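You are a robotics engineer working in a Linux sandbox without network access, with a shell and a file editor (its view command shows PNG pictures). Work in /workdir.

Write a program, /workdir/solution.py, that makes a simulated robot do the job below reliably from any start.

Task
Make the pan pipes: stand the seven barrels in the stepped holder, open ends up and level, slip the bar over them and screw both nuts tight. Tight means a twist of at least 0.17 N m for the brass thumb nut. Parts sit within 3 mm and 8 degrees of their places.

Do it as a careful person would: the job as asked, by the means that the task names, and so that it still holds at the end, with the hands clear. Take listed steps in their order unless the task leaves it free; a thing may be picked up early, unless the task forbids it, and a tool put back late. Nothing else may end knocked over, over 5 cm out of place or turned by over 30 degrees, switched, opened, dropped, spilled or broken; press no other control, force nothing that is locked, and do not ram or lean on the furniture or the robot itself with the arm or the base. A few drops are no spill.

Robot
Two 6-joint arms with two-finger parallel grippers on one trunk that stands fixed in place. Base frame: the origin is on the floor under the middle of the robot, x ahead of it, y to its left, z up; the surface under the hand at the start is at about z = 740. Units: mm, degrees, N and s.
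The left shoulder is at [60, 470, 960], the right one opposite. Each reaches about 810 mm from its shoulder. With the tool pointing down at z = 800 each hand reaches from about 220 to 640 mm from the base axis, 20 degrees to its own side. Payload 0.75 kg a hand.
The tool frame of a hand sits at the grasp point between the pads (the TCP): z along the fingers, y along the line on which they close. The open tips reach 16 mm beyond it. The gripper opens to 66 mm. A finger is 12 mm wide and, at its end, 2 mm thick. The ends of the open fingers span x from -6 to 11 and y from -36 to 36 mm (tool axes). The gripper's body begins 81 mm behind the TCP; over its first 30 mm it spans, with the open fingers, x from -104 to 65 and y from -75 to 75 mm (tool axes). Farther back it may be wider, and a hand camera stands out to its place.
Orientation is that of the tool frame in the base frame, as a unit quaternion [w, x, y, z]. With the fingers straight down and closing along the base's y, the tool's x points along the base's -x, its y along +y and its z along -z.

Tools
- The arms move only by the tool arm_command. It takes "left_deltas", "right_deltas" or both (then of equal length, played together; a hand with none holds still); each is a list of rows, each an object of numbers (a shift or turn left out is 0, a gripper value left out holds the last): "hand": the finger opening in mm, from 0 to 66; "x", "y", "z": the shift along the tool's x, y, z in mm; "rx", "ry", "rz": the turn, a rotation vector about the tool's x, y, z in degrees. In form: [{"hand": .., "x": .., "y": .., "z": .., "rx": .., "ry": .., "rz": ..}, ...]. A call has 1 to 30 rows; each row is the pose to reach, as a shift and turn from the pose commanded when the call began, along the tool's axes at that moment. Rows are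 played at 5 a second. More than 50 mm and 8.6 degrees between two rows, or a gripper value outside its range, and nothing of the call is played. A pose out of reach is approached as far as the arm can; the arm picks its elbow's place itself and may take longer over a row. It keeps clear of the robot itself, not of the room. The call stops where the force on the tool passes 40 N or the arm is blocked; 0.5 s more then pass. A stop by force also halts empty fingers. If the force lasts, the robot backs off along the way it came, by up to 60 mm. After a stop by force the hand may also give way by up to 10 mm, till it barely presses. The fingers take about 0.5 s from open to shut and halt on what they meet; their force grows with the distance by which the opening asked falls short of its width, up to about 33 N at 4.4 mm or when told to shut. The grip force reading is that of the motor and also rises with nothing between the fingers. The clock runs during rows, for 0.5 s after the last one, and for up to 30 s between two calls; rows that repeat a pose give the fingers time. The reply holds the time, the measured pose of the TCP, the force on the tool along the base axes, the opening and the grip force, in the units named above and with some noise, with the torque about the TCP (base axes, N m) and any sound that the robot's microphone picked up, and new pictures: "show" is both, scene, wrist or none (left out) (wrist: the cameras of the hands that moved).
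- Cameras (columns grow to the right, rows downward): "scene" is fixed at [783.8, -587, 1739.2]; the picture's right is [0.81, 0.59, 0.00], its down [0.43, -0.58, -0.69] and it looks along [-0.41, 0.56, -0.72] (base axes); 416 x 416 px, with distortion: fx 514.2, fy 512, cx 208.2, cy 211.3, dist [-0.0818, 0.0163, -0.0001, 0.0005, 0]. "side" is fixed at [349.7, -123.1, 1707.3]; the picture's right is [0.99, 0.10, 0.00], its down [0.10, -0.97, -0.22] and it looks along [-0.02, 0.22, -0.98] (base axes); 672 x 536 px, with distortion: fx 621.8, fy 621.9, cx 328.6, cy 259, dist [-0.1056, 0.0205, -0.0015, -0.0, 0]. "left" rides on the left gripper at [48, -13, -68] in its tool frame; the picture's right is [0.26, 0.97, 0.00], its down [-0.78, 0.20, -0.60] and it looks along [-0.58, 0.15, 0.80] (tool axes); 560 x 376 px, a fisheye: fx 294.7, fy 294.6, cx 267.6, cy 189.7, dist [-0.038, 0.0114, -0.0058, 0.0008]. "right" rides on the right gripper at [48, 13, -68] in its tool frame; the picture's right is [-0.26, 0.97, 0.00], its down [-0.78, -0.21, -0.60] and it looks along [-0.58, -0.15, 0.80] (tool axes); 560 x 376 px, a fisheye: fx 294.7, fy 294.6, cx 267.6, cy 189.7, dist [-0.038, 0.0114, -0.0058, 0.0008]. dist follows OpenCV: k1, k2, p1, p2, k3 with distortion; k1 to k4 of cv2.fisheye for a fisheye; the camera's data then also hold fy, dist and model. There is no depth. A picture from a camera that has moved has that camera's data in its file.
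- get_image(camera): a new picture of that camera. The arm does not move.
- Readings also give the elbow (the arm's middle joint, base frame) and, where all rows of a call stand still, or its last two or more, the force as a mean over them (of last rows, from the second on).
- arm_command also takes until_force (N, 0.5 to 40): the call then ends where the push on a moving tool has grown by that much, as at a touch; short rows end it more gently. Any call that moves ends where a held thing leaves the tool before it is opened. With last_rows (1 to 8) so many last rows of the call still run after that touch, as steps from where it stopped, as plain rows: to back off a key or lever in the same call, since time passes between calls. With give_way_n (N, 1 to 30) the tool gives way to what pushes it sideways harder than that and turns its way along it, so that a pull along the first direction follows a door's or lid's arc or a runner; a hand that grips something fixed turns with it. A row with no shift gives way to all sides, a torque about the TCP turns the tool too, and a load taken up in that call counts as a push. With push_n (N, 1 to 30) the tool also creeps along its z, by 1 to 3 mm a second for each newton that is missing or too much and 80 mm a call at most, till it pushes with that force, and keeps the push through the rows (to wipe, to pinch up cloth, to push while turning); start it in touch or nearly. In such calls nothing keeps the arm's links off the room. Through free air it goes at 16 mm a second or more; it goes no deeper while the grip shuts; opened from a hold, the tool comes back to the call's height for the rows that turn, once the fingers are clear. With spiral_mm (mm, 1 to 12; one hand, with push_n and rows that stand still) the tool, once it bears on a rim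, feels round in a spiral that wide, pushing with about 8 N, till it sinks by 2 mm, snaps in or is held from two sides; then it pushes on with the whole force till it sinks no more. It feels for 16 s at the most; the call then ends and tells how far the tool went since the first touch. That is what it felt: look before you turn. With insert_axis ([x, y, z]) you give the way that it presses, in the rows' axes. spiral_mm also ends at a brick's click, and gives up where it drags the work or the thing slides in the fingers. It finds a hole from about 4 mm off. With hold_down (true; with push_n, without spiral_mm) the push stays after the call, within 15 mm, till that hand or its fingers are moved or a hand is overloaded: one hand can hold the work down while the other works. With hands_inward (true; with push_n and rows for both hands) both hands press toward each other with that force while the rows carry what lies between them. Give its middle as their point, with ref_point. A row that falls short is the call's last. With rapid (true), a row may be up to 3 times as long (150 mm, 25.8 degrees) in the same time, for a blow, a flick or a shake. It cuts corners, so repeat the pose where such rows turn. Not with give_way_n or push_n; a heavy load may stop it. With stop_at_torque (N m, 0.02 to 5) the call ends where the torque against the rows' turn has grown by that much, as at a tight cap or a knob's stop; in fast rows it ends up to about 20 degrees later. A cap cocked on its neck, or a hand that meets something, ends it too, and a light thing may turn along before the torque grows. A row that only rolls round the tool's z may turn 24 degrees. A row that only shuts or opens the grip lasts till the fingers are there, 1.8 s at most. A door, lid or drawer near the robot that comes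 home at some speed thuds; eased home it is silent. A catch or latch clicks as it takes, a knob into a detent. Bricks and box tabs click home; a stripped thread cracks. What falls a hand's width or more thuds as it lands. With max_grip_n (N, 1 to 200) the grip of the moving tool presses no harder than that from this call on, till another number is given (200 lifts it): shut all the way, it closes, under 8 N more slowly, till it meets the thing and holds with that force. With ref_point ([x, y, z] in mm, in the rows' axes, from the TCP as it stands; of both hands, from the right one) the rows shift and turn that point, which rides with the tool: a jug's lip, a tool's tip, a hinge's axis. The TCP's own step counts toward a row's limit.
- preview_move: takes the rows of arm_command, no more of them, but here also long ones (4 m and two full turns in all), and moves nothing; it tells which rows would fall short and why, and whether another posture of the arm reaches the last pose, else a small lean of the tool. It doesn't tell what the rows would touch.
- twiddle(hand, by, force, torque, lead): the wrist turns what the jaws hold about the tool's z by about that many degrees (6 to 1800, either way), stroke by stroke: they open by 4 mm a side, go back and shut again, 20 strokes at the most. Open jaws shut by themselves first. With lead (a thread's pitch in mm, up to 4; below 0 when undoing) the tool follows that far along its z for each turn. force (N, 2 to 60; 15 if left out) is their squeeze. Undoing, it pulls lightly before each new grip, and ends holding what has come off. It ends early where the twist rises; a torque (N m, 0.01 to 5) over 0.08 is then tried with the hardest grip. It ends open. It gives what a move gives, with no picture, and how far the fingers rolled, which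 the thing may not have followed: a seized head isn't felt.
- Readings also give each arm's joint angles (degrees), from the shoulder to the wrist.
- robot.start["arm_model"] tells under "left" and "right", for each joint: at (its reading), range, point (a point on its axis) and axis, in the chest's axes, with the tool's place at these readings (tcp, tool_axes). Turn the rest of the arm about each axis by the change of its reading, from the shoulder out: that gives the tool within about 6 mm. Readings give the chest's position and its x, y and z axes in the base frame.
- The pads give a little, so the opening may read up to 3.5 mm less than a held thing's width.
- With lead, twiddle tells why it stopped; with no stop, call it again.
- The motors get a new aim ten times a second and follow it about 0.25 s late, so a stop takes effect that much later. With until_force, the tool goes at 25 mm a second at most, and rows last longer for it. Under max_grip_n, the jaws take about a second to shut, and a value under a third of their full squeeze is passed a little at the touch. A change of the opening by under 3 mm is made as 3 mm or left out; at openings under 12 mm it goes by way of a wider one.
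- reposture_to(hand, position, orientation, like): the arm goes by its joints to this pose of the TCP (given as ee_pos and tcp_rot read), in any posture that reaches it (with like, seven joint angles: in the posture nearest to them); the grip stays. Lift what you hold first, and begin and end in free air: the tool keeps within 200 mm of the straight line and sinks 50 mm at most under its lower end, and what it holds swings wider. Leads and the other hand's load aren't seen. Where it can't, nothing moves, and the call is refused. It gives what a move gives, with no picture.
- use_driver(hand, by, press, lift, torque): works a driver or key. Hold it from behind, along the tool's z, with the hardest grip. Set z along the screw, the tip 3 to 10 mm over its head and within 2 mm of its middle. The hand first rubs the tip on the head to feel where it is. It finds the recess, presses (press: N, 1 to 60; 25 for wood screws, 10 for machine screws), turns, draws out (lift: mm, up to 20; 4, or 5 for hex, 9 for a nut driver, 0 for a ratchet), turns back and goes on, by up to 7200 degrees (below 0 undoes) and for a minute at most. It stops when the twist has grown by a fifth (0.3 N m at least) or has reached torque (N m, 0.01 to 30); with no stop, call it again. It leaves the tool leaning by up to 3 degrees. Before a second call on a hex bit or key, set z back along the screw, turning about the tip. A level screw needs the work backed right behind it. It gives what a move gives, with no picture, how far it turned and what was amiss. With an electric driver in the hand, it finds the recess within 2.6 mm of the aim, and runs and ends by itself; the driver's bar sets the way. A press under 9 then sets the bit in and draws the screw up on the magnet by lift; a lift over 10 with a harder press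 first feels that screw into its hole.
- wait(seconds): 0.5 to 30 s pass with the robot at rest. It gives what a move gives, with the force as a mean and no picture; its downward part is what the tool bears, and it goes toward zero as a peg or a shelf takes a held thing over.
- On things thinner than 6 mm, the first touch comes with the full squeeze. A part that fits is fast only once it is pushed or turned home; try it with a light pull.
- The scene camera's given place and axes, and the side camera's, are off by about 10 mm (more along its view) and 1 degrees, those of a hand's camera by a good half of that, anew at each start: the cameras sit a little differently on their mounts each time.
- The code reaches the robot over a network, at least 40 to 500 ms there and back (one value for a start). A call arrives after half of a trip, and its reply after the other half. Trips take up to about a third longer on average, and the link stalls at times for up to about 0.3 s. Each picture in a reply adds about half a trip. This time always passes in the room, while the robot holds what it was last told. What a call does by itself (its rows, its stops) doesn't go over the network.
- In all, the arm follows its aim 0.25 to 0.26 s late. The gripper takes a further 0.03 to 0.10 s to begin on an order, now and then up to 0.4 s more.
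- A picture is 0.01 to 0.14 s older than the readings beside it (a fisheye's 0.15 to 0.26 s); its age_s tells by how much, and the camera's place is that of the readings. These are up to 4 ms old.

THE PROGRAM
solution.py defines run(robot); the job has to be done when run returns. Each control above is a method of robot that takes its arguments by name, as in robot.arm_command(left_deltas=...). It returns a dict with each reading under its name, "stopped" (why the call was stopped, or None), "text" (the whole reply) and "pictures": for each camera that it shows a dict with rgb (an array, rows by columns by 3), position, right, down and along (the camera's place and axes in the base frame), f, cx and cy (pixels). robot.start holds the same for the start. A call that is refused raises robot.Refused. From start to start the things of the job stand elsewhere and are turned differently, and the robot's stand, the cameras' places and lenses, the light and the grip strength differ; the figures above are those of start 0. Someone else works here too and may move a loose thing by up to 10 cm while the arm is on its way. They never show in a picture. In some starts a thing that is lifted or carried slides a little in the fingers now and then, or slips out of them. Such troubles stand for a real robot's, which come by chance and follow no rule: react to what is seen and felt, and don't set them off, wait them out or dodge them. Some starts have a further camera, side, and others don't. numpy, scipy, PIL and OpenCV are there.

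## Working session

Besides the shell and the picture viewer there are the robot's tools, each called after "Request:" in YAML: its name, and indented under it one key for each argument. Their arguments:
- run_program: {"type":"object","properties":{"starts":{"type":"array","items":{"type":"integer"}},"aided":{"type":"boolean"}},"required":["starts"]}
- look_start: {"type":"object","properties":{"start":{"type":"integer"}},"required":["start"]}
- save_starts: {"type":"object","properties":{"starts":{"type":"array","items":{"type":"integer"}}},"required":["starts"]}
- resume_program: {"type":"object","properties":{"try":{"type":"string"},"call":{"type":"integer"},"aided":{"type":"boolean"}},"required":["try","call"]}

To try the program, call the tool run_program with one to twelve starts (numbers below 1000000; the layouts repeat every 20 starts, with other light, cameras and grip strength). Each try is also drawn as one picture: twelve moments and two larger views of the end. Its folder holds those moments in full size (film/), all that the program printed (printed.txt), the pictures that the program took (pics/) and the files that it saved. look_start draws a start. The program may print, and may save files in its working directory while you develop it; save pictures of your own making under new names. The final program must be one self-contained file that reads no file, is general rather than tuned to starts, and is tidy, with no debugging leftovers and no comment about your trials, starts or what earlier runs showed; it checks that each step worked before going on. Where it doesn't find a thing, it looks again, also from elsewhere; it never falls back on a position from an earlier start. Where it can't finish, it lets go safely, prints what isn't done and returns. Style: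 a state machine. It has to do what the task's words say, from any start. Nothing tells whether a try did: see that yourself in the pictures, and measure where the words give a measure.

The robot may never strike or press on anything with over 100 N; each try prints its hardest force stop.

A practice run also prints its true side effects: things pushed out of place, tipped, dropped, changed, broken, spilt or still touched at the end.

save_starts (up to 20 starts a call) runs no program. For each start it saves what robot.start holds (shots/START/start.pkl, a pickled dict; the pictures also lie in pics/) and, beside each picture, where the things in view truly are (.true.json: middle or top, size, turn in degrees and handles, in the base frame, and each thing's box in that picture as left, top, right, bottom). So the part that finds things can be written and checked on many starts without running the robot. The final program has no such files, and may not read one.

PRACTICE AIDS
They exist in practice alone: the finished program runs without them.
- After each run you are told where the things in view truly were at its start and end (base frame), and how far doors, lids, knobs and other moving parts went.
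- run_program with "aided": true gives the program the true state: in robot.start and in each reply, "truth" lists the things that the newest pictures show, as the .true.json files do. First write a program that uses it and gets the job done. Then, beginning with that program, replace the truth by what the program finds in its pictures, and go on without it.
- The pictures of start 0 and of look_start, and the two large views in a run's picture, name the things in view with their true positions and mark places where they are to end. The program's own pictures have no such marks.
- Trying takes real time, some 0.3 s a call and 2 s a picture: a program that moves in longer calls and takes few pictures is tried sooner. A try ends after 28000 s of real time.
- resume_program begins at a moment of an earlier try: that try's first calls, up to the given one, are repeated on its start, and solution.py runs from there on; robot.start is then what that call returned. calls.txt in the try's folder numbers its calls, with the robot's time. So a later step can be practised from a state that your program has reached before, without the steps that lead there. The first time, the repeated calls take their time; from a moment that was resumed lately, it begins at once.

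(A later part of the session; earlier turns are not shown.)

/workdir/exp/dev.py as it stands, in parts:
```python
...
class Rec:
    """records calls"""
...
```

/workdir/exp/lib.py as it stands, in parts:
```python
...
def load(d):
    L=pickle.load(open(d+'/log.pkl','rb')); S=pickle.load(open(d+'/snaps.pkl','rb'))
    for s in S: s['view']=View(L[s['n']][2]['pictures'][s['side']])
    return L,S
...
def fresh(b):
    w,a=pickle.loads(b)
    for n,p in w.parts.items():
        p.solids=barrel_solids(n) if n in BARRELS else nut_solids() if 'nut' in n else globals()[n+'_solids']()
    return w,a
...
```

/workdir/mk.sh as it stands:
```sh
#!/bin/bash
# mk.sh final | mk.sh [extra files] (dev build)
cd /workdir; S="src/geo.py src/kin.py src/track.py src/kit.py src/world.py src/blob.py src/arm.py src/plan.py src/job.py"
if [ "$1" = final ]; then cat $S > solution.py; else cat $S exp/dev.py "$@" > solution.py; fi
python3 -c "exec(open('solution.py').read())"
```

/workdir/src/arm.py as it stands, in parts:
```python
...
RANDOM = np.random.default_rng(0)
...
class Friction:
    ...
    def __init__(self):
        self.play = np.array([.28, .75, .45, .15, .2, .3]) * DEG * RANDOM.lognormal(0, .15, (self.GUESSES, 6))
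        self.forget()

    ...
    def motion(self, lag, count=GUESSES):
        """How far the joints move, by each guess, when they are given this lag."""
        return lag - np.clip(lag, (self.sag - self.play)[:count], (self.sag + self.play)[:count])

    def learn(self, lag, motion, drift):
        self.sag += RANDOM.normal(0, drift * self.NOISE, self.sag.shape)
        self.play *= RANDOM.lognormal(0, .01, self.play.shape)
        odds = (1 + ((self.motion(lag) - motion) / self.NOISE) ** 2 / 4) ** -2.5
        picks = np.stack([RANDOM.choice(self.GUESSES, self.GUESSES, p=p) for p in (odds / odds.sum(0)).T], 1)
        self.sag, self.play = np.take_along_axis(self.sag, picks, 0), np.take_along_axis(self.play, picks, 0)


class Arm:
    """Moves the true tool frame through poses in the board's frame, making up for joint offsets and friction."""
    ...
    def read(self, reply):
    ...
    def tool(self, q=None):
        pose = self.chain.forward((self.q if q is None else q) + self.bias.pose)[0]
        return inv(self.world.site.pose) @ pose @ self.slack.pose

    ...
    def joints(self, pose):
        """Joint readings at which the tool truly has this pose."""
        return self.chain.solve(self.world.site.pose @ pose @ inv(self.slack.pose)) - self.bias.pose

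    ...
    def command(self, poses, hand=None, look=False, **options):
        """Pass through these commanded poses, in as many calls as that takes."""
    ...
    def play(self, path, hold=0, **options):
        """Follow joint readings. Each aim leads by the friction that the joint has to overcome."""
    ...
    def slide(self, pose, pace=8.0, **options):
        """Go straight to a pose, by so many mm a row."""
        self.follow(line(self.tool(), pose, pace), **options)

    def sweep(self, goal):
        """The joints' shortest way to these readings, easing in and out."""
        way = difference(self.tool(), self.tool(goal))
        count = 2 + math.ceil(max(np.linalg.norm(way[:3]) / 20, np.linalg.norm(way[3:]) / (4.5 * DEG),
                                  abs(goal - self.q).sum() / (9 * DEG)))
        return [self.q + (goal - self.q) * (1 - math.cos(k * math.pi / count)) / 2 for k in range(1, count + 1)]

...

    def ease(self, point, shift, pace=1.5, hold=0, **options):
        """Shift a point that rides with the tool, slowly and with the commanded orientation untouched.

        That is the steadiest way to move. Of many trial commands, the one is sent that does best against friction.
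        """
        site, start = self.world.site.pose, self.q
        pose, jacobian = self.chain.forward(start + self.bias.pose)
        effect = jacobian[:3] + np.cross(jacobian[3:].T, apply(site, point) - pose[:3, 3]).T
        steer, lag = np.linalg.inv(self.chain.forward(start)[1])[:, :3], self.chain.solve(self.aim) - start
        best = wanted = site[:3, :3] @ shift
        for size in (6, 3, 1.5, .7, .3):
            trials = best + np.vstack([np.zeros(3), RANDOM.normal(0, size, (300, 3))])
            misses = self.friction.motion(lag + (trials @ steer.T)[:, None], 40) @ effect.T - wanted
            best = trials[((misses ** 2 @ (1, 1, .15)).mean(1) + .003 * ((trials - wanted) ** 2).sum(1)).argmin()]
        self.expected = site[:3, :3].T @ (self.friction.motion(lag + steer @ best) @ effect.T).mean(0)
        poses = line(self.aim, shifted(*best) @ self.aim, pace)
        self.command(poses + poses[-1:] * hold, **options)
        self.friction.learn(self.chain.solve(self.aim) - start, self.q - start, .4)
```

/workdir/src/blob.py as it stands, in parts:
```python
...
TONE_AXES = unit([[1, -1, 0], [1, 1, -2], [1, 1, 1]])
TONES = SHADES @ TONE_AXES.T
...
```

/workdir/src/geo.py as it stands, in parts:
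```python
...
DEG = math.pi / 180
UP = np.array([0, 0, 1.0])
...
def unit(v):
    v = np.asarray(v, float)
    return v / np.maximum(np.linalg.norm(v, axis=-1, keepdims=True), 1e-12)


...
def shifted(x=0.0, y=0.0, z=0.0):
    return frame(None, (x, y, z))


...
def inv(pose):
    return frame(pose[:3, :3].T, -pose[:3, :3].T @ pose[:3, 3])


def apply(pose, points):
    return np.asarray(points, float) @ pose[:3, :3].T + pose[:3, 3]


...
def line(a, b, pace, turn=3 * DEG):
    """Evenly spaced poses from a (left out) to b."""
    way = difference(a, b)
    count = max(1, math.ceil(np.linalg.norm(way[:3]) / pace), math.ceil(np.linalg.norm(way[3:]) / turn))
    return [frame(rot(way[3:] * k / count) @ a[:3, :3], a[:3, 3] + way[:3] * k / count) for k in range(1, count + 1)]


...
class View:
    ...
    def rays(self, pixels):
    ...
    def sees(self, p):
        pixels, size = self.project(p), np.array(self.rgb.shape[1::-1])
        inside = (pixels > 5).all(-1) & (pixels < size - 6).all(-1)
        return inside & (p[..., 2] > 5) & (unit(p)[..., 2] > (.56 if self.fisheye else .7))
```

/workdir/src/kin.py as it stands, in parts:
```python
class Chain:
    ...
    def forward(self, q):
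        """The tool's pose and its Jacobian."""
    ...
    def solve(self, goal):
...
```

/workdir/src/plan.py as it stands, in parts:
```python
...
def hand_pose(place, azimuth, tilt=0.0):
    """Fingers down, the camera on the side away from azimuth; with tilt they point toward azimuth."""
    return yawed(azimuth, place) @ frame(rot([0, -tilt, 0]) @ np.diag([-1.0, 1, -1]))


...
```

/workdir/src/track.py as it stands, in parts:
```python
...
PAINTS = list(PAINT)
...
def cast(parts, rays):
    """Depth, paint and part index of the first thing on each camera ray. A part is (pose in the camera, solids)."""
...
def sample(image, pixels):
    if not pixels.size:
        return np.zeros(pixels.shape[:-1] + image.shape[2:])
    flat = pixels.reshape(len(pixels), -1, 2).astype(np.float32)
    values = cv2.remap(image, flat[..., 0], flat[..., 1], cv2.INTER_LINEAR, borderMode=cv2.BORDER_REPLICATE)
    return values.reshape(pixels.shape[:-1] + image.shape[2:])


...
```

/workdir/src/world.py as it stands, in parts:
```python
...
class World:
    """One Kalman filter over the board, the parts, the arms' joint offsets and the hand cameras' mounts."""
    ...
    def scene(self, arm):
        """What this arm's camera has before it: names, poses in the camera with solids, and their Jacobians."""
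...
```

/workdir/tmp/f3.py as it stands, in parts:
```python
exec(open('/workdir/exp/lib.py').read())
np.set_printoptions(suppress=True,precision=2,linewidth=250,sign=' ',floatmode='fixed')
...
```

```bash
cd /workdir; cat exp/f4.py exp/lib.py; ls runs; tail -5 runs/019_start3/printed.txt; grep -c . runs/019_start3/printed.txt; grep '^==' runs/019_start3/printed.txt | head -90
```

```text
def run(robot):
    robot=Rec(robot); w=World(); arms={s:Arm(robot,w,s) for s in('left','right')}; out=[]
    w.site.pose=np.eye(4)
    G=pickle.load(open('/workdir/tmp/gates.pkl','rb')); rng=np.random.default_rng(int(abs(robot.start['left_ee_pos'][0])*10))
    G=[G[i] for i in rng.choice(len(G),12,replace=False)]; G.sort(key=lambda g:g['side'])
    try:
        def park(a): a.play(a.sweep(a.joints(hand_pose(a.chain.shoulder+(300,0,100),0))))
        park(arms['right']); a=arms['left']
        for g in G:
            if a.side!=g['side']: park(a); a=arms[g['side']]
            T=shifted(z=22)@g['tool']; goal=apply(T,g['tip']); h=max(35,141-g['rim'])
            out_dir=unit((goal-a.chain.shoulder)*(1,1,0)); tan=np.cross(UP,out_dir); B=np.array([out_dir,tan,UP])
            try: a.play(a.sweep(a.joints(shifted(z=h+12)@T))); a.slide(shifted(z=h+4)@T,3,hold=1)
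            except Trouble as e: print(e); continue
            tip=lambda: apply(a.tool(),g['tip']); rec=[]
            gap=tip()-goal; rec.append((B@gap,B@gap))
            while gap[2]>-9 and len(rec)<25:
                z=gap[2]-np.clip(gap[2]*.4,2.5,9) if gap[2]>-3 else gap[2]-7
                want=UP*z+out_dir*.06*max(z-3,0)
                a.ease(tip(),want-gap); exp=gap+a.expected; gap=tip()-goal; rec.append((B@gap,B@exp))
            print(g['side'],g['name'],(a.q/DEG).round(),' '.join('(%.1f %.1f %.0f)'%tuple(r[0]) for r in rec))
            out.append(dict(g=g,rec=np.array(rec),n=robot.n(),q=a.q)); a.slide(shifted(z=40)@a.tool(),10)
        print('play',arms['left'].friction.play.mean(0)/DEG*10,arms['right'].friction.play.mean(0)/DEG*10)
    except Exception: print(traceback.format_exc())
    pickle.dump(out,open('funnel.pkl','wb')); pickle.dump(robot.log,open('log.pkl','wb'))
import sys,pickle,os
for f in ('geo','kin','track','kit','world','arm','blob','plan'): exec(open(f'/workdir/src/{f}.py').read())
np.set_printoptions(suppress=True,precision=2,linewidth=200)
import __main__
def load(d):
    L=pickle.load(open(d+'/log.pkl','rb')); S=pickle.load(open(d+'/snaps.pkl','rb'))
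    for s in S: s['view']=View(L[s['n']][2]['pictures'][s['side']])
    return L,S
def P(T): return f'{T[:3,3]} z{T[:3,2]*57.3}'
exec(open('/workdir/exp/dev.py').read().split('def overlay')[1].split('_fit=')[0].join(['def overlay','']))
def fresh(b):
    w,a=pickle.loads(b)
    for n,p in w.parts.items():
        p.solids=barrel_solids(n) if n in BARRELS else nut_solids() if 'nut' in n else globals()[n+'_solids']()
    return w,a
_fit=World.fit
def fit(s,*a,**k):
    s.marks=_fit(s,*a,**k); return s.marks
World.fit=fit
def marks(w): return ' '.join(f'{k}:{c}/{v:.2f}' for k,(c,v) in sorted(w.marks.items()))
002_start0
003_start5
003_start6
003_start7
004_start5
005_start1
005_start10
005_start2
005_start8
006_start1
007_start1
008_start3
009_start3
010_start3
011_start5
012_start5
013_start5
014_start5
015_start5
016_start5
017_start5
018_start0
018_start11
018_start17
019_start3
020_start3
021_start3
022_start3
022_start5
023_start3
023_start5
left nut: no hand has room to turn it
== give_up left nut call 318 t 859 real 753
== leave left nut call 318 t 859 real 753
Not done: left nut, right nut
END t 868.0 calls 320 troubles {'orange': 1, 'yellow': 3, 'green': 3, 'blue': 1, 'purple': 6, 'pink': 1, 'bar': 1, 'left nut': 8} real 758
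389
== survey None call 0 t 0 real 0
== pick red call 14 t 71 real 45
== carry red call 22 t 92 real 57
== insert red call 26 t 106 real 69
== pick orange call 34 t 125 real 88
== carry orange call 44 t 154 real 105
== insert orange call 47 t 164 real 116
== recover orange call 51 t 174 real 126
== carry orange call 51 t 174 real 126
== insert orange call 54 t 180 real 133
== pick yellow call 60 t 195 real 152
== carry yellow call 67 t 213 real 166
== insert yellow call 70 t 222 real 174
== recover yellow call 74 t 234 real 185
== carry yellow call 74 t 234 real 185
== insert yellow call 77 t 239 real 191
== recover yellow call 81 t 250 real 203
== carry yellow call 81 t 250 real 203
== insert yellow call 84 t 256 real 211
== recover yellow call 88 t 267 real 222
== carry yellow call 88 t 267 real 222
== insert yellow call 91 t 272 real 227
== pick green call 99 t 293 real 249
== carry green call 108 t 319 real 265
== insert green call 111 t 329 real 273
== recover green call 115 t 340 real 283
== carry green call 115 t 340 real 283
== insert green call 118 t 346 real 289
== recover green call 122 t 355 real 296
== carry green call 122 t 355 real 296
== insert green call 125 t 360 real 301
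== recover green call 129 t 370 real 311
== carry green call 129 t 370 real 311
== insert green call 132 t 376 real 317
== pick blue call 140 t 396 real 338
== carry blue call 148 t 421 real 354
== insert blue call 151 t 431 real 363
== recover blue call 155 t 442 real 373
== carry blue call 155 t 442 real 373
== insert blue call 158 t 447 real 379
== pick purple call 166 t 468 real 402
== carry purple call 173 t 484 real 415
== insert purple call 176 t 493 real 423
== recover purple call 182 t 509 real 440
== carry purple call 182 t 509 real 440
== insert purple call 185 t 515 real 446
== recover purple call 189 t 526 real 455
== carry purple call 189 t 526 real 455
== insert purple call 192 t 530 real 460
== recover purple call 196 t 541 real 470
== carry purple call 196 t 541 real 470
== insert purple call 199 t 546 real 475
== recover purple call 203 t 556 real 484
== carry purple call 203 t 556 real 484
== insert purple call 206 t 561 real 489
== recover purple call 210 t 571 real 497
== carry purple call 210 t 571 real 497
== insert purple call 213 t 575 real 501
== recover purple call 217 t 584 real 510
== carry purple call 217 t 584 real 510
== insert purple call 220 t 589 real 517
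== pick pink call 228 t 609 real 536
== carry pink call 236 t 632 real 552
== insert pink call 239 t 641 real 561
== recover pink call 243 t 650 real 569
== carry pink call 243 t 650 real 569
== insert pink call 246 t 655 real 574
== pick bar call 254 t 675 real 594
== carry bar call 264 t 705 real 614
== insert bar call 266 t 710 real 620
== recover bar call 271 t 722 real 634
== carry bar call 271 t 722 real 634
== insert bar call 273 t 726 real 638
== search left nut call 281 t 747 real 663
== pick left nut call 287 t 773 real 683
== carry left nut call 296 t 797 real 699
== insert left nut call 299 t 809 real 710
== recover left nut call 305 t 824 real 726
== search left nut call 306 t 826 real 727
== screw left nut call 312 t 849 real 746
== recover left nut call 312 t 849 real 746
== screw left nut call 313 t 852 real 748
== recover left nut call 313 t 852 real 748
== screw left nut call 314 t 854 real 749
== recover left nut call 314 t 854 real 749
== screw left nut call 315 t 855 real 750
== recover left nut call 315 t 855 real 750
== screw left nut call 316 t 856 real 751
== recover left nut call 316 t 856 real 751
== screw left nut call 317 t 858 real 752
```

View /workdir/start0/pics/000_side.png

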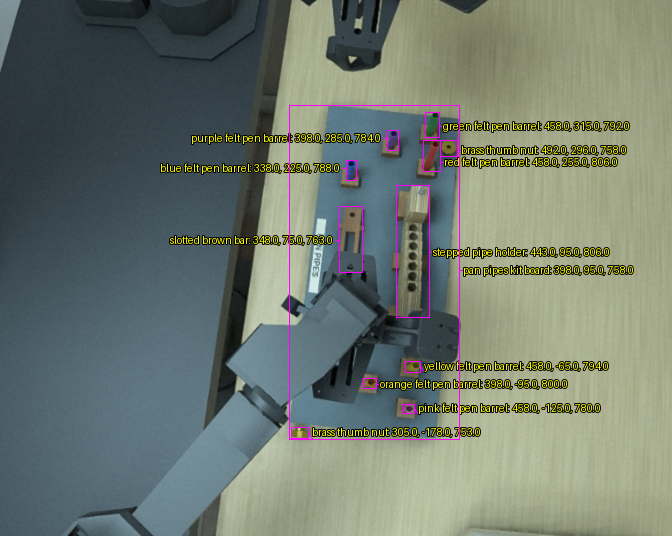

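```bash
cd /workdir; cat runs/023_start3/printed.txt runs/023_start5/printed.txt | cut -c1-420
```

```text
left bar [ 40.  50.  44.  12.  76. 128.] (0.5 -1.0 30) (1.7 -0.4 24) (1.8 -0.0 17) (1.1 0.2 9) (-0.4 0.3 4) (-0.6 0.1 -1) (-1.3 0.3 -7) (-0.4 0.4 -15)
left blue [ 53.  43.  54.  -0.  82. 143.] (0.6 -0.4 65) (3.6 -0.1 58) (2.2 -0.1 49) (1.9 0.1 40) (1.8 0.3 33) (1.9 0.5 28) (1.3 0.6 17) (-0.4 0.5 9) (-0.7 0.4 5) (-1.2 0.4 2) (-0.2 0.6 -1) (-0.1 0.6 -4) (-0.5 0.4 -11)
left bar [ 52.  42.  58.   0.  80. -38.] (0.6 0.1 40) (2.2 0.3 32) (1.5 0.4 24) (1.3 0.1 18) (-0.2 0.2 10) (-0.6 0.2 5) (-0.8 0.1 1) (-0.2 0.0 -2) (0.5 0.3 -3) (0.1 0.3 -9)
left yellow [30. 26. 95. 49. 48. 89.] (-0.6 1.2 77) (4.7 -0.8 66) (5.1 1.0 58) (1.8 -0.9 47) (1.1 -1.2 38) (1.7 -0.1 30) (1.2 -0.0 21) (0.3 -0.0 12) (-0.7 -0.4 6) (0.5 0.1 4) (-0.2 0.1 2) (-0.0 0.2 -2) (0.4 0.2 -3) (0.4 0.6 -4) (-1.8 0.3 -13)
left orange [ 31.  24.  90.  32.  55. 105.] (2.6 -0.2 89) (4.3 0.9 81) (1.1 -0.2 68) (2.4 0.1 58) (2.7 -0.0 48) (3.9 0.1 41) (2.9 0.1 35) (1.4 -0.4 26) (0.3 -0.5 17) (0.4 -1.4 10) (-0.2 -1.8 5) (0.2 -1.4 2) (1.2 0.2 1) (-0.6 -0.7 1) (-0.0 -0.3 1) (0.2 -0.1 1) (0.5 0.1 1) (0.2 -0.0 1) (0.2 -0.0 1) (0.0 -0.1 1) (-0.2 -0.0 1) (-0.2 0.1 1) (-0.1 0.5 1) (0.0 0.6 1) (0.1 0.6 2)
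left green [ 44.  38.  63.  -0.  78. 134.] (2.4 0.4 71) (3.8 -0.3 64) (3.5 -0.4 55) (3.3 -0.4 47) (2.0 -0.5 37) (0.7 -0.3 27) (0.8 -0.2 20) (0.3 -0.2 12) (-0.8 -0.0 6) (-1.0 0.1 3) (0.2 -0.0 1) (1.2 -0.0 -1) (0.1 -0.2 -3) (0.2 -0.2 -10)
left orange [ 44.  35.  71. -17.  84. 123.] (0.8 0.7 88) (4.1 0.6 80) (3.8 0.5 70) (5.8 0.2 63) (4.1 -0.1 56) (2.9 -0.2 47) (1.5 0.3 38) (0.4 0.4 27) (1.7 0.3 20) (1.3 0.1 13) (0.5 0.2 8) (0.5 0.1 5) (0.2 0.1 4) (0.4 0.1 4) (0.7 -0.1 3) (1.3 -0.2 1) (0.1 -0.1 -1) (0.0 -0.4 -5) (1.3 -0.7 -11)
left green [ 45.  41.  58.   8.  73. 133.] (1.3 -2.2 70) (4.2 1.7 63) (1.9 -0.3 53) (1.2 -0.3 44) (2.4 -0.1 36) (0.0 0.3 25) (0.4 0.2 17) (-0.0 0.2 10) (1.7 0.3 8) (0.1 0.3 6) (0.4 0.3 4) (0.3 0.2 3) (-0.2 0.2 0) (-1.0 0.4 -3) (-0.2 0.3 -10)
left left nut [  37.   19.   94.  -10.   63. -109.] (-0.8 1.2 43) (3.8 0.8 35) (-0.0 1.0 25) (-0.2 0.3 15) (0.4 0.2 9) (0.6 0.2 6) (1.5 -0.9 5) (1.5 -0.9 6) (-0.0 0.7 6) (0.1 -0.6 6) (0.4 0.3 7) (0.5 0.3 7) (0.4 -0.0 7) (0.1 -0.3 7) (-0.0 -0.4 7) (-0.1 -0.4 7) (-0.1 -0.4 7) (-0.1 -0.4 7) (-0.1 -0.4 7) (-0.1 0.1 7) (0.1 0.7 7) (0.3 -0.1 8) (0.2 -0.1 8) (0.3 -0.1 8) (0.2 -0.2 8)
right yellow [ 56.  46.  52.   7.  63. 159.] (0.8 0.4 74) (1.7 0.1 68) (4.4 -0.2 60) (3.2 -0.2 49) (2.4 -0.2 38) (1.4 -0.3 29) (1.1 0.0 20) (0.5 -0.2 11) (-0.3 -0.4 6) (-1.0 -0.0 1) (-0.7 -0.3 -2) (0.4 -0.3 -3) (-0.7 -0.6 -11)
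right orange [ 56.  43.  60.  13.  48. -26.] (1.2 1.8 94) (4.1 3.3 84) (4.4 2.0 75) (4.5 -1.0 67) (3.2 0.4 56) (2.0 0.5 46) (3.8 -0.0 42) (2.5 0.3 34) (2.3 0.5 27) (-0.6 0.9 16) (-0.6 1.0 8) (-0.4 1.4 5) (-0.9 -1.4 2) (1.0 0.0 2) (0.7 0.2 2) (0.1 -0.2 -1) (-0.4 0.3 -4) (-0.1 -0.1 -10)
right right nut [56. 45. 57. -8. 48. 14.] (1.0 -0.8 41) (1.7 -1.0 29) (2.2 -0.8 21) (0.3 -1.1 11) (0.4 -1.0 8) (-0.5 -1.2 3) (-0.1 -1.2 0) (0.3 -1.1 -2) (-0.4 -1.4 -6) (-0.6 -1.6 -13)
play [3.2 9.  6.  2.  2.5 2.8] [3.1 8.2 4.9 1.6 2.2 2.9]
left purple [ 39.  47.  53.  26.  63. 121.] (-0.9 1.0 44) (1.5 0.9 34) (0.6 0.1 22) (-0.5 0.5 11) (-0.3 0.3 5) (0.8 0.3 4) (0.5 0.7 2) (-1.6 0.3 -3) (-0.6 0.1 -10)
left left nut [38. 45. 53. -0. 82. 37.] (1.6 1.0 42) (3.8 0.8 35) (1.5 0.9 27) (1.0 0.0 19) (-0.4 0.0 10) (-1.1 0.1 5) (-0.1 0.1 2) (-0.9 0.1 -2) (-1.1 -0.1 -5) (0.3 -0.2 -12)
left red [  42.   39.   63.   -4.   68. -152.] (0.1 -2.3 104) (4.9 -1.7 97) (5.4 -0.4 89) (3.7 -0.0 78) (3.3 0.2 68) (4.2 -0.0 60) (3.0 0.0 50) (1.8 0.1 40) (0.9 0.1 30) (0.7 -0.2 22) (0.8 -0.2 14) (0.5 0.1 9) (-0.2 0.2 5) (-0.6 0.4 1) (-0.8 0.4 -2) (0.6 0.5 -4) (-0.8 0.8 -11)
left green [ 52.  39.  61.   0.  79. 141.] (1.2 -1.0 71) (3.5 -1.0 61) (2.8 -0.8 52) (2.5 0.2 43) (2.7 0.5 36) (1.5 0.5 28) (-0.1 0.8 21) (0.7 0.5 13) (-0.0 0.4 7) (-0.6 0.2 4) (0.6 0.2 3) (1.1 0.5 1) (0.6 0.5 -0) (0.9 0.1 -1) (0.8 0.2 -2) (-0.4 0.1 -6) (0.0 0.3 -13)
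left green [ 45.  41.  59.   7.  72. 134.] (0.7 0.0 76) (3.9 0.8 67) (3.4 0.7 60) (1.7 1.5 50) (2.7 1.5 41) (1.2 1.2 31) (0.2 -0.4 20) (-0.6 -0.2 11) (-0.3 -0.1 6) (0.1 0.0 4) (-0.1 -0.2 1) (-0.9 -0.2 -2) (0.1 -0.1 -4) (-0.5 -0.2 -11)
left left nut [37. 30. 80. -0. 71. 36.] (-1.2 0.6 36) (2.3 0.2 26) (-1.3 -0.4 15) (0.4 -0.6 9) (1.0 -0.4 7) (2.6 -0.6 5) (-0.9 -0.5 1) (0.7 -0.3 1) (1.0 -0.3 -1) (0.2 -0.3 -2) (0.8 -0.3 -4) (-1.0 0.1 -12)
left green [ 40.  31.  76.   0.  72. 130.] (0.5 -1.5 76) (3.9 0.2 67) (3.6 0.5 58) (3.7 0.5 51) (2.3 0.5 43) (1.6 0.5 34) (2.0 -1.1 26) (0.3 -0.9 17) (-0.3 0.3 8) (-0.1 0.8 3) (0.4 0.7 2) (0.1 0.6 -1) (0.1 0.5 -3) (2.3 0.2 -8) (0.1 -0.5 -15)
left yellow [ 38.  19.  96.  31.  51. -70.] (-0.6 0.8 76) (1.7 -0.6 63) (4.4 0.4 56) (1.6 0.3 46) (0.8 0.2 35) (1.2 0.7 27) (0.6 0.3 17) (0.1 0.2 10) (0.8 0.4 7) (1.3 0.5 6) (-0.3 0.1 6) (0.3 0.3 7) (0.3 0.6 7) (-0.1 0.3 7) (-0.0 0.4 7) (-0.0 0.4 7) (0.0 0.5 7) (0.1 0.5 7) (-0.1 0.5 7) (0.1 0.6 7) (0.3 0.7 7) (0.3 0.7 8) (0.2 0.7 8) (-0.2 0.3 8) (-0.3 0.2 8)
left purple [ 43.  35.  68.  -0.  75. 133.] (1.5 -0.9 57) (2.2 -0.4 47) (1.3 0.1 37) (1.5 -0.1 29) (1.2 0.4 20) (0.3 0.0 12) (-0.4 0.2 7) (0.3 0.1 4) (0.6 0.2 2) (-0.1 0.0 -0) (0.7 0.0 -1) (1.0 0.4 -2) (0.3 0.2 -4) (-0.5 -0.1 -11)
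right right nut [  58.   44.   55.   -7.   72. -136.] (0.8 2.1 36) (1.6 1.7 28) (0.4 -0.3 19) (-0.5 -0.5 8) (-0.3 -0.5 5) (-0.2 -0.5 2) (-1.0 -0.4 -2) (-0.3 -0.3 -6) (1.2 -0.4 -10)
right yellow [ 45.  49.  53.  28.  44. 135.] (0.1 -0.3 72) (2.1 0.2 60) (3.6 0.1 53) (3.8 -0.4 48) (1.9 -0.5 37) (0.3 -0.2 25) (0.2 0.2 16) (1.3 -0.2 11) (-0.0 -0.3 6) (-1.0 -0.3 1) (-0.9 -0.3 -3) (0.0 0.0 -5) (0.1 -0.2 -10)
right pink [ 51.  48.  55.  23.  42. 143.] (1.4 0.4 53) (2.1 0.2 43) (1.8 0.6 34) (1.3 1.1 28) (0.1 1.5 18) (-0.9 1.4 9) (-1.0 2.3 2) (-0.6 2.1 -1) (-1.1 2.3 -7) (-0.2 1.4 -16)
play [ 3.8 10.3  5.8  2.1  2.3  3.5] [3.5 9.  5.  1.7 2.  3.4]
```

```bash
cd /workdir; cat > tmp/q1.py <<'E'
import pickle,numpy as np
np.set_printoptions(suppress=True,precision=1,linewidth=200)
for r,i in (('023_start5',-1),('023_start3',-1),('023_start3',4)):
    o=pickle.load(open(f'runs/{r}/funnel.pkl','rb'))[i]; L=pickle.load(open(f'runs/{r}/log.pkl','rb'))
    n=o['n']; k=len(o['rec']); s=o['g']['side']
    print(r,s,o['q']*57.3)
    for j,(a,e) in enumerate(o['rec'][:16]):
        c=L[n-k+1+j]; p=L[n-k+j]; row=c[1][s+'_deltas'][-1]
        print(a,e,'u',np.array([row[x] for x in 'xyz']),'dq',np.array(c[2][s+'_joint angles'])-p[2][s+'_joint angles'])
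E
python3 tmp/q1.py
```

```text
023_start5 right [ 51.2  48.3  54.8  23.3  42.1 143.1]
[ 1.4  0.4 52.7] [ 1.4  0.4 52.7] u [-21.4  -3.4  24.5] dq [ 0.1  0.   0.   1.6  0.7 -1.9 -0.9]
[ 2.1  0.2 42.9] [ 2.4  0.3 43.9] u [-3.7  1.6  7.6] dq [ 0.1  0.9  0.   0.   0.  -0.4 -0.3]
[ 1.8  0.6 33.8] [ 1.4  0.2 33. ] u [-6.4 -1.2  4.8] dq [ 0.   0.2  0.   1.5  0.6 -1.5 -0.9]
[ 1.3  1.1 27.5] [ 1.3  0.4 24.7] u [-6.5 -0.9  7. ] dq [ 0.   0.   0.   1.1  0.2 -1.1  0. ]
[ 0.1  1.5 18.1] [ 1.1  0.9 18.5] u [-5.5 -0.6  5.6] dq [ 0.1  0.2  0.   1.5  0.5 -1.4 -0.7]
[-0.9  1.4  9.3] [ 0.6  1.2 10.9] u [-6.3 -0.4  6.5] dq [ 0.   0.   0.   1.6  0.6 -1.7 -0.9]
[-1.   2.3  2.3] [0.3 1.3 5.9] u [-5.4 -0.1  6.1] dq [ 0.   0.3  0.   0.9  0.6 -1.1 -0.7]
[-0.6  2.1 -0.7] [ 0.2  1.9 -0.1] u [-1.8 -0.1  3.8] dq [ 0.   0.3  0.   0.1  0.1 -0.4 -0.1]
[-1.1  2.3 -7.3] [ 0.2  1.9 -2.9] u [-1.5  0.2  2.2] dq [ 0.   0.5  0.   0.   0.  -0.1 -0.1]
[ -0.2   1.4 -16.2] [ -0.   -0.1 -14.5] u [-6.6  8.3  5.4] dq [-0.2  1.   0.  -0.2  1.  -0.4 -1.6]
023_start3 right [55.6 45.3 57.3 -7.6 47.6 14.4]
[ 1.  -0.8 41.2] [ 1.  -0.8 41.2] u [ 9.2 -4.3 14. ] dq [ 0.   0.2  0.   1.6 -1.1 -1.9  0.7]
[ 1.7 -1.  28.6] [ 1.9 -0.7 32.5] u [1.5 1.8 7.7] dq [ 0.   1.3  0.  -0.3 -0.1 -0.1  0.2]
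[ 2.2 -0.8 20.7] [ 0.7 -0.7 18.3] u [ 5.5 -0.8  3.9] dq [ 0.   0.   0.   1.6 -0.1 -1.9  0.2]
[ 0.3 -1.1 11.4] [ 0.8 -0.6 12.6] u [ 4.3 -0.6  5.7] dq [ 0.   0.   0.   1.7 -0.1 -1.5  0.2]
[ 0.4 -1.   7.9] [ 0.3 -1.   6.8] u [ 4.  -0.2  5.9] dq [ 0.   0.   0.   0.8  0.  -1.1  0.1]
[-0.5 -1.2  3.4] [ 0.2 -0.9  4.6] u [ 2.1 -0.3  3.1] dq [ 0.   0.   0.   0.9 -0.1 -0.7  0.1]
[-0.1 -1.2  0. ] [ 0.1 -1.1  0.8] u [ 3.1 -0.   5.1] dq [ 0.   0.   0.   0.6 -0.2 -1.   0.3]
[ 0.3 -1.1 -1.7] [ 0.  -1.1 -2.7] u [ 2.6 -0.4  4.2] dq [ 0.   0.   0.   0.5  0.  -0.7  0. ]
[-0.4 -1.4 -5.7] [-0.1 -1.1 -4.3] u [ 1.7 -0.   2.3] dq [ 0.   0.   0.   0.7  0.  -0.7  0.1]
[ -0.6  -1.6 -12.8] [ -0.1  -1.3 -12.6] u [ 5.3 -0.5  8.9] dq [-0.1  0.2  0.   1.1 -0.2 -1.5  0.2]
023_start3 left [ 31.3  24.5  89.6  31.7  54.5 104.6]
[ 2.6 -0.2 88.7] [ 2.6 -0.2 88.7] u [-13.6   2.8  23.7] dq [ 0.2  0.8  0.   1.   0.3 -1.3 -0.9]
[ 4.3  0.9 81. ] [ 4.7  0.1 80.4] u [-2.1 -4.6  8.3] dq [ 0.   0.7  0.   0.3  0.  -0.8 -0.6]
[ 1.1 -0.2 68.1] [ 4.   0.6 71.9] u [-8.2  2.4  7.7] dq [ 0.   0.2  0.   2.3  0.6 -1.8 -1.4]
[ 2.4  0.1 57.6] [ 3.5  0.3 59.7] u [-1.7 -4.7  8. ] dq [ 0.   1.2  0.  -0.1  0.2 -0.6 -0.3]
[ 2.7 -0.  48.2] [ 2.8  0.2 48.7] u [-7.2  3.9  8.9] dq [ 0.   0.1  0.   2.   0.6 -2.3 -1.3]
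[ 3.9  0.1 41.2] [ 2.4 -0.1 39.8] u [-0.7 -4.9  5.8] dq [ 0.   1.   0.  -0.5  0.1  0.  -0.2]
[ 2.9  0.1 34.7] [ 1.8 -0.1 32.3] u [-4.7  5.9  5. ] dq [ 0.   0.1  0.   1.4  0.4 -1.5 -0.7]
[ 1.4 -0.4 26.2] [ 1.2 -0.1 25.6] u [-5.2  2.4  9. ] dq [ 0.  -0.1  0.   1.8  0.7 -1.8 -1.2]
[ 0.3 -0.5 17.1] [ 1.  -0.3 17.4] u [-6.8  1.  10.4] dq [ 0.   0.2  0.   1.6  0.7 -1.9 -1.3]
[ 0.4 -1.4 10. ] [ 0.4 -0.5 10. ] u [-0.8 -2.2  4.6] dq [ 0.1  0.9  0.   0.1  0.2 -0.4 -0.2]
[-0.2 -1.8  4.8] [ 0.1 -0.   6. ] u [-4.5 -3.8  1. ] dq [ 0.1  0.6  0.  -0.1  0.1  0.  -0.6]
[ 0.2 -1.4  1.6] [ 0.  -0.   2.3] u [-2.2 -2.   1.9] dq [-0.1  0.4  0.   0.   0.2 -0.2 -0.4]
[1.2 0.2 1.1] [ 0.4  0.  -0.3] u [-1.2 -1.   1.6] dq [-0.2  0.1  0.   0.   0.2 -0.1 -0.4]
[-0.6 -0.7  0.5] [ 0.1 -0.1  0.9] u [ 2.8  2.  -5.7] dq [ 0.   0.1  0.  -0.1 -0.1  0.4  0.2]
[-0.  -0.3  0.6] [ 0.2 -0.2  0.6] u [-2.2  0.3  2.7] dq [ 0.   0.   0.   0.   0.  -0.1  0. ]
[ 0.2 -0.1  0.7] [-0.  -0.2  0.6] u [ 0.5 -1.4  0. ] dq [-0.1  0.   0.   0.   0.  -0.1  0. ]
```

```bash
cd /workdir; python3 - <<'E'
s=open('src/arm.py').read()
a=s.index("    def ease(")
s=s[:a]+'''    def ease(self, point, shift, urge=.15, hold=0, **options):
        """Shift a point of the tool frame, slowly and with the commanded orientation untouched.

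        That is the steadiest way to move. Of many trial commands, the one is sent that does best against friction;
        urge is the weight of a miss in height against one sideways.
        """
        site, start = self.world.site.pose, self.q
        pose, jacobian = self.chain.forward(start + self.bias.pose)
        effect = jacobian[:3] + np.cross(jacobian[3:].T, pose[:3, :3] @ point).T
        steer, lag = np.linalg.inv(self.chain.forward(start)[1])[:, :3], self.chain.solve(self.aim) - start
        wanted = site[:3, :3] @ shift
        best = wanted + RANDOM.normal(0, 6, (16, 1, 3))
        for size in (4, 3, 2, 1, .5, .3):
            trials = np.concatenate([best, best + RANDOM.normal(0, size, (16, 40, 3))], 1)
            misses = self.friction.motion(lag + (trials @ steer.T)[:, :, None], 40) @ effect.T - wanted
            costs = (misses ** 2 @ (1, 1, urge)).mean(2) + .002 * ((trials - wanted) ** 2).sum(2)
            best = np.take_along_axis(trials, costs.argmin(1)[:, None, None], 1)
        best = best[costs.min(1).argmin(), 0]
        self.expected = site[:3, :3].T @ (self.friction.motion(lag + steer @ best) @ effect.T).mean(0)
        poses = line(self.aim, shifted(*best) @ self.aim, 1.5)
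        self.command(poses + poses[-1:] * hold, **options)
        self.friction.learn(self.chain.solve(self.aim) - start, self.q - start, .4)

    def home_in(self, point, goal, tolerance):
        """Bring a point of the tool frame down to goal in even steps. False if it does not come near enough."""
        urge, trims = .15, 0
        for _ in range(24):
            gap = apply(self.tool(), point) - goal
            if gap[2] < 1.5:
                trims += 1
                if np.hypot(*gap[:2]) < tolerance or trims > 4:
                    break
            step = max(gap[2], 0) / max(1, round(gap[2] / 7))
            self.ease(point, -gap * (1, 1, 0) - step * UP, urge)
            stalled = step > 1.5 and apply(self.tool(), point)[2] - goal[2] > gap[2] - step / 3
            urge = 4 * urge if stalled else .15
        return gap[2] < 1.5 and np.hypot(*gap[:2]) < tolerance
'''
s=s.replace("[.28, .75, .45, .15, .2, .3]","[.33, .88, .54, .18, .22, .3]")
open('src/arm.py','w').write(s)
E
cat > exp/f5.py <<'E'

def run(robot):
    robot=Rec(robot); w=World(); arms={s:Arm(robot,w,s) for s in('left','right')}; out=[]
    w.site.pose=np.eye(4)
    G=pickle.load(open('/workdir/tmp/gates.pkl','rb')); rng=np.random.default_rng(int(abs(robot.start['left_ee_pos'][0])*10))
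    G=[G[i] for i in rng.choice(len(G),14,replace=False)]; G.sort(key=lambda g:g['side'])
    rec=[]; cur={}
    e0=Arm.ease
    def e1(s,*a,**k):
        b=cur['tip']()-cur['goal']; e0(s,*a,**k); rec.append((cur['B']@(cur['tip']()-cur['goal']),cur['B']@(b+s.expected)))
    Arm.ease=e1
    try:
        def park(a): a.play(a.sweep(a.joints(hand_pose(a.chain.shoulder+(300,0,100),0))))
        park(arms['right']); a=arms['left']
        for g in G:
            if a.side!=g['side']: park(a); a=arms[g['side']]
            T=shifted(z=22)@g['tool']; goal=apply(T,g['tip']); h=max(30,136-g['rim'])
            out_dir=unit((goal-a.chain.shoulder)*(1,1,0)); tan=np.cross(UP,out_dir); B=np.array([out_dir,tan,UP])
            try: a.play(a.sweep(a.joints(shifted(z=h+12)@T))); a.slide(shifted(z=h)@T,3,hold=1)
            except Trouble as e: print(e); continue
            tip=lambda: apply(a.tool(),g['tip']); rec.clear(); cur.update(tip=tip,goal=goal,B=B)
            gap=tip()-goal; rec.append((B@gap,B@gap))
            ok=a.home_in(g['tip'],goal+2.5*UP,.8); k=len(rec)
            if ok:
                gap=tip()-goal; a.ease(g['tip'],-gap-4*UP,.5)
            print(g['side'][0],g['name'],(a.q/DEG).round(),ok,k,' '.join('(%.1f %.1f %.0f)'%tuple(r[0]) for r in rec[-8:]))
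            out.append(dict(g=g,rec=np.array(rec),n=robot.n(),q=a.q)); a.slide(shifted(z=40)@a.tool(),10)
        print('play',arms['left'].friction.play.mean(0)/DEG*10,arms['right'].friction.play.mean(0)/DEG*10)
    except Exception: print(traceback.format_exc())
    pickle.dump(out,open('funnel.pkl','wb')); pickle.dump(robot.log,open('log.pkl','wb'))
E
./mk.sh exp/f5.py
```

```text
(no output)
```

Request:
run_program:
  starts: [3,5]
  aided: true

```text
start 3: the program ran to its end; ended at 428 s after 192 calls; force stops 0; side effects: none; picture: runs/024_start3/film.png
truly, at the start (base frame, mm): red felt pen barrel middle [408.0, 205.0, 806.0], turned -90.0 degrees; orange felt pen barrel middle [348.0, -145.0, 800.0], turned -90.0 degrees; yellow felt pen barrel middle [408.0, -115.0, 794.0], turned -90.0 degrees; green felt pen barrel middle [408.0, 265.0, 792.0], turned -90.0 degrees; blue felt pen barrel middle [288.0, 175.0, 788.0], turned -90.0 degrees; purple felt pen barrel middle [348.0, 235.0, 784.0], turned -90.0 degrees; pink felt pen barrel middle [408.0, -175.0, 780.0], turned -90.0 degrees; slotted brown bar middle [298.0, 25.0, 763.0], turned -90.0 degrees; brass thumb nut middle [300.0, 236.0, 758.0], turned -54.0 degrees; brass thumb nut middle [285.0, -249.0, 747.0], turned 85.0 degrees; stepped pipe holder middle [393.0, 45.0, 806.0], turned -90.0 degrees; pan pipes kit board middle [348.0, 45.0, 758.0], turned -90.0 degrees
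truly, at the end (base frame, mm): red felt pen barrel middle [408.0, 205.0, 806.0], turned -90.0 degrees; orange felt pen barrel middle [348.0, -145.0, 800.0], turned -90.0 degrees; yellow felt pen barrel middle [408.0, -115.0, 794.0], turned -90.0 degrees; green felt pen barrel middle [408.0, 265.0, 792.0], turned -90.0 degrees; blue felt pen barrel middle [288.0, 175.0, 788.0], turned -90.0 degrees; purple felt pen barrel middle [348.0, 235.0, 784.0], turned -90.0 degrees; pink felt pen barrel middle [408.0, -175.0, 780.0], turned -90.0 degrees; slotted brown bar middle [298.0, 25.0, 763.0], turned -90.0 degrees; brass thumb nut middle [300.0, 236.0, 758.0], turned -54.0 degrees; brass thumb nut middle [285.0, -249.0, 747.0], turned 85.0 degrees; stepped pipe holder middle [393.0, 45.0, 806.0], turned -90.0 degrees; pan pipes kit board middle [348.0, 45.0, 758.0], turned -90.0 degrees
l purple [ 39.  46.  53.  26.  63. 120.] True 8 (0.2 -0.8 35) (0.6 -0.8 31) (-0.1 -1.1 23) (-0.8 -1.2 15) (1.5 -1.0 12) (-0.8 -1.0 1) (-0.6 0.4 1) (0.5 1.0 -3)
l left nut [  36.   21.   94.  -10.   62. -109.] True 6 (-2.9 1.1 29) (-0.1 0.5 21) (0.3 0.4 15) (1.0 -0.5 11) (-1.0 0.2 2) (0.0 0.2 1) (0.5 0.5 -4)
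l orange [ 31.  25.  90.  33.  53. 104.] True 14 (1.8 1.1 27) (0.9 1.0 23) (-1.4 0.6 15) (-0.6 0.1 9) (0.7 0.3 4) (-0.9 -0.4 4) (0.6 0.3 2) (0.5 0.2 -3)
l yellow [ 38.  20.  97.  32.  49. -71.] True 10 (-0.5 -0.9 43) (1.6 -0.3 39) (-0.0 0.4 32) (0.5 -0.1 26) (-0.2 -0.1 17) (-0.7 0.5 9) (-0.6 0.3 4) (0.3 0.6 -3)
l green [ 45.  40.  58.   7.  73. 133.] True 13 (0.6 -0.7 26) (-0.7 -0.9 18) (0.4 -1.1 13) (0.2 -0.9 4) (0.1 -1.1 4) (0.2 -1.2 4) (-0.5 -0.2 4) (0.5 0.2 -3)
l yellow [30. 25. 94. 47. 49. 92.] True 10 (-1.1 0.9 47) (-0.7 0.9 39) (-1.9 1.5 29) (-0.1 1.4 21) (0.4 0.2 15) (1.6 -0.4 10) (0.2 -0.4 2) (-1.2 -0.9 -5)
l orange [ 44.  33.  72. -17.  84. 123.] True 13 (-1.1 -1.2 45) (0.1 -0.1 40) (0.7 0.2 34) (-0.5 0.3 26) (-0.7 0.2 17) (-0.7 0.3 8) (0.1 0.3 2) (-0.5 0.2 -5)
l red [48. 30. 75.  0. 73. 47.] True 16 (0.6 -0.7 38) (0.2 0.3 31) (-0.3 0.4 24) (-1.6 0.4 15) (-1.7 0.7 7) (-1.2 0.6 0) (-0.1 -0.0 0) (0.0 -0.2 -5)
r right nut [52. 42. 56. -0. 80.  7.] True 5 (0.9 1.1 32) (-0.9 1.2 21) (-0.2 1.1 14) (-0.3 1.0 8) (0.5 -0.1 3) (0.8 -0.2 -3)
r pink [ 51.  47.  55.  23.  42. 143.] False 10 (0.4 -0.7 25) (0.1 -0.7 18) (0.5 -1.2 13) (-0.7 -1.0 1) (-1.6 -1.2 -1) (-0.2 -1.2 -1) (-0.0 -1.5 -1) (0.9 1.0 -1)
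r pink [ 42.  43.  59.  20.  54. 137.] True 6 (1.5 -1.7 40) (0.2 1.1 32) (0.6 1.5 26) (-0.1 0.6 18) (-0.9 -0.1 10) (-0.3 -0.2 3) (-0.6 0.1 -4)
r yellow [ 56.  45.  52.   7.  64. 159.] True 10 (0.8 -0.6 48) (-0.8 -0.5 39) (0.4 -0.4 35) (-0.4 -0.6 27) (-0.0 -0.8 21) (-1.1 -0.1 13) (-0.4 -0.1 3) (-1.1 -0.1 -6)
r pink [ 51.  43.  53.   8.  78. 125.] True 6 (0.9 -0.3 37) (0.4 -0.0 31) (-1.4 0.1 21) (0.5 -0.1 16) (1.0 -0.0 9) (-0.7 -0.1 1) (-1.0 0.0 -6)
r orange [ 56.  42.  61.  12.  47. -25.] False 17 (0.2 0.2 24) (0.3 0.2 17) (1.1 0.6 13) (-0.3 0.9 1) (-1.9 1.0 -1) (-1.1 1.0 -2) (-1.4 1.2 -4) (-0.2 1.2 -5)
play [ 3.5 10.3  6.2  2.8  2.6  4.1] [3.7 9.  5.2 1.9 2.4 3.4]

start 5: the program ran to its end; ended at 400 s after 198 calls; force stops 0; side effects: none; picture: runs/024_start5/film.png
truly, at the start (base frame, mm): red felt pen barrel middle [408.0, 205.0, 806.0], turned -90.0 degrees; orange felt pen barrel middle [348.0, -145.0, 800.0], turned -90.0 degrees; yellow felt pen barrel middle [408.0, -115.0, 794.0], turned -90.0 degrees; green felt pen barrel middle [408.0, 265.0, 792.0], turned -90.0 degrees; blue felt pen barrel middle [288.0, 175.0, 788.0], turned -90.0 degrees; purple felt pen barrel middle [348.0, 235.0, 784.0], turned -90.0 degrees; pink felt pen barrel middle [408.0, -175.0, 780.0], turned -90.0 degrees; slotted brown bar middle [298.0, 25.0, 763.0], turned -90.0 degrees; brass thumb nut middle [291.0, 245.0, 758.0], turned -12.0 degrees; brass thumb nut middle [308.0, -203.0, 758.0], turned 36.0 degrees; stepped pipe holder middle [393.0, 45.0, 806.0], turned -90.0 degrees; pan pipes kit board middle [348.0, 45.0, 758.0], turned -90.0 degrees
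truly, at the end (base frame, mm): red felt pen barrel middle [408.0, 205.0, 806.0], turned -90.0 degrees; orange felt pen barrel middle [348.0, -145.0, 800.0], turned -90.0 degrees; yellow felt pen barrel middle [408.0, -115.0, 794.0], turned -90.0 degrees; green felt pen barrel middle [408.0, 265.0, 792.0], turned -90.0 degrees; blue felt pen barrel middle [288.0, 175.0, 788.0], turned -90.0 degrees; purple felt pen barrel middle [348.0, 235.0, 784.0], turned -90.0 degrees; pink felt pen barrel middle [408.0, -175.0, 780.0], turned -90.0 degrees; slotted brown bar middle [298.0, 25.0, 763.0], turned -90.0 degrees; brass thumb nut middle [291.0, 245.0, 758.0], turned -12.0 degrees; brass thumb nut middle [308.0, -203.0, 758.0], turned 36.0 degrees; stepped pipe holder middle [393.0, 45.0, 806.0], turned -90.0 degrees; pan pipes kit board middle [348.0, 45.0, 758.0], turned -90.0 degrees
l blue [ 38.  43.  59.  27.  61. 118.] True 8 (-1.3 -0.6 36) (0.1 -0.1 30) (0.0 -0.2 24) (1.0 -0.3 19) (1.0 -0.3 12) (1.1 -0.1 5) (-0.4 -0.4 1) (-0.8 -0.4 -5)
l orange [ 45.  35.  68. -18.  87. 122.] True 13 (0.2 -0.1 38) (0.2 -0.1 32) (-0.3 -0.0 25) (-0.3 -0.2 17) (-0.1 -0.0 9) (0.9 -0.4 4) (-0.2 -0.4 1) (1.0 -0.7 -3)
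l red [44. 26. 82. -0. 73. 44.] True 14 (0.8 -0.4 42) (-0.4 -0.1 35) (0.1 -0.2 29) (0.6 -0.1 23) (0.7 0.4 17) (0.5 0.2 10) (0.5 0.2 3) (0.2 -0.0 -4)
l red [  42.   39.   61.   -4.   69. -151.] True 16 (1.0 0.1 34) (1.0 -0.1 30) (-0.3 0.1 23) (-0.0 -0.2 16) (1.0 -0.1 11) (-0.8 0.1 2) (0.4 0.2 2) (1.1 0.3 -3)
l blue [ 42.  34.  69.  -0.  77. 132.] True 10 (-0.1 -0.3 35) (0.6 -0.4 29) (-0.4 -0.6 22) (1.1 -0.5 15) (-0.4 -0.1 9) (2.3 -0.1 5) (0.3 0.0 3) (-0.6 0.3 -4)
l green [ 40.  33.  71.  -0.  77. 130.] True 13 (1.7 0.3 21) (0.1 0.2 14) (-0.8 -0.1 8) (1.1 0.1 4) (1.1 0.3 4) (0.9 0.3 4) (0.6 0.3 3) (1.0 0.1 -3)
l bar [ 45.  40.  60.   0.  79. -46.] True 5 (0.3 -1.9 31) (-0.7 1.1 25) (-0.5 -0.9 18) (-0.4 0.1 10) (-0.5 0.4 3) (-0.2 0.4 -3)
l bar [ 46.  45.  51.   4.  80. 136.] True 5 (0.3 -1.5 32) (-0.8 -1.2 23) (0.1 -0.0 17) (0.6 0.2 12) (0.1 0.3 4) (-0.0 0.6 -3)
l bar [ 40.  50.  43.  12.  78. 128.] True 5 (1.1 1.0 27) (0.9 0.2 24) (-0.4 0.5 17) (-0.5 0.5 11) (-0.4 0.3 4) (-0.9 0.7 -5)
l green [ 45.  44.  51.   7.  79. 135.] True 12 (-1.5 -0.1 24) (0.3 0.2 17) (0.5 0.3 13) (1.2 0.3 6) (1.6 0.1 4) (1.0 0.3 6) (0.2 -0.1 3) (-0.2 -0.3 -4)
l green [ 39.  45.  52.  16.  70. 125.] True 16 (2.3 -0.9 20) (2.3 -0.9 19) (2.3 -1.0 15) (2.2 -0.6 12) (1.6 -0.8 5) (-0.2 -1.2 4) (0.2 -0.1 3) (-0.1 0.2 -3)
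l bar [ 49.  34.  71.  -0.  76. -42.] True 6 (-2.1 -1.0 27) (0.3 -0.7 19) (0.9 0.2 13) (-1.9 0.9 1) (-0.7 0.6 -0) (-0.7 0.3 -2) (-0.2 0.3 -4)
r orange [ 45.  48.  58.  42.  34. 124.] True 11 (0.0 -0.1 43) (0.1 0.2 37) (0.1 -0.5 32) (-0.5 0.3 23) (-0.7 -0.2 14) (0.4 0.1 9) (0.1 0.3 3) (0.9 0.2 -2)
r yellow [ 56.  45.  52.   7.  63. 159.] True 14 (0.2 1.1 23) (0.6 1.0 17) (0.4 1.1 11) (0.2 1.5 4) (-0.4 -0.0 4) (0.2 -0.1 4) (0.1 -0.2 3) (0.1 -0.6 -4)
play [3.9 9.8 8.3 2.4 2.6 3.9] [3.6 9.2 6.  2.2 2.4 3.8]
```

```bash
cd /workdir; cat > tmp/c1.py <<'E'
exec(open('/workdir/exp/lib.py').read())
import collections
for run in sys.argv[1:]:
    L,S=load('runs/'+run); D=collections.defaultdict(list)
    for s in S[::2]:
        w,a=fresh(s['after']); v=s['view']; names,parts,_=w.scene(a)
        px=np.stack(np.meshgrid(np.arange(4,556,3),np.arange(4,372,3)),-1).astype(float); rays=v.rays(px.reshape(-1,2))
        d,p,o=cast(parts,rays); p=p.reshape(px.shape[:2]); ok=v.sees(rays*100).reshape(p.shape)
        t=np.log(sample(cv2.GaussianBlur(v.rgb,(0,0),.8),px)+8)@TONE_AXES.T
        for i,n in enumerate(PAINTS):
            m=cv2.erode((p==i).astype(np.uint8),np.ones((3,3)))*ok>0
            if m.sum()>12: D[s['side'],n].append(np.median(t[m],0))
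    for (side,n),x in sorted(D.items(),key=lambda k:(PAINTS.index(k[0][1]),k[0][0])):
        x=np.array(x); print(f'{n:8s}{side:6s}',len(x),'model',TONES[PAINTS.index(n)],'med',np.median(x,0),'p10',np.percentile(x,10,axis=0),'p90',np.percentile(x,90,axis=0))
E
python3 tmp/c1.py 019_start3
```

```text
Traceback (most recent call last):
  File "/workdir/tmp/c1.py", line 4, in <module>
    L,S=load('runs/'+run); D=collections.defaultdict(list)
        ~~~~^^^^^^^^^^^^^
  File "<string>", line 7, in load
KeyError: 'right'
```

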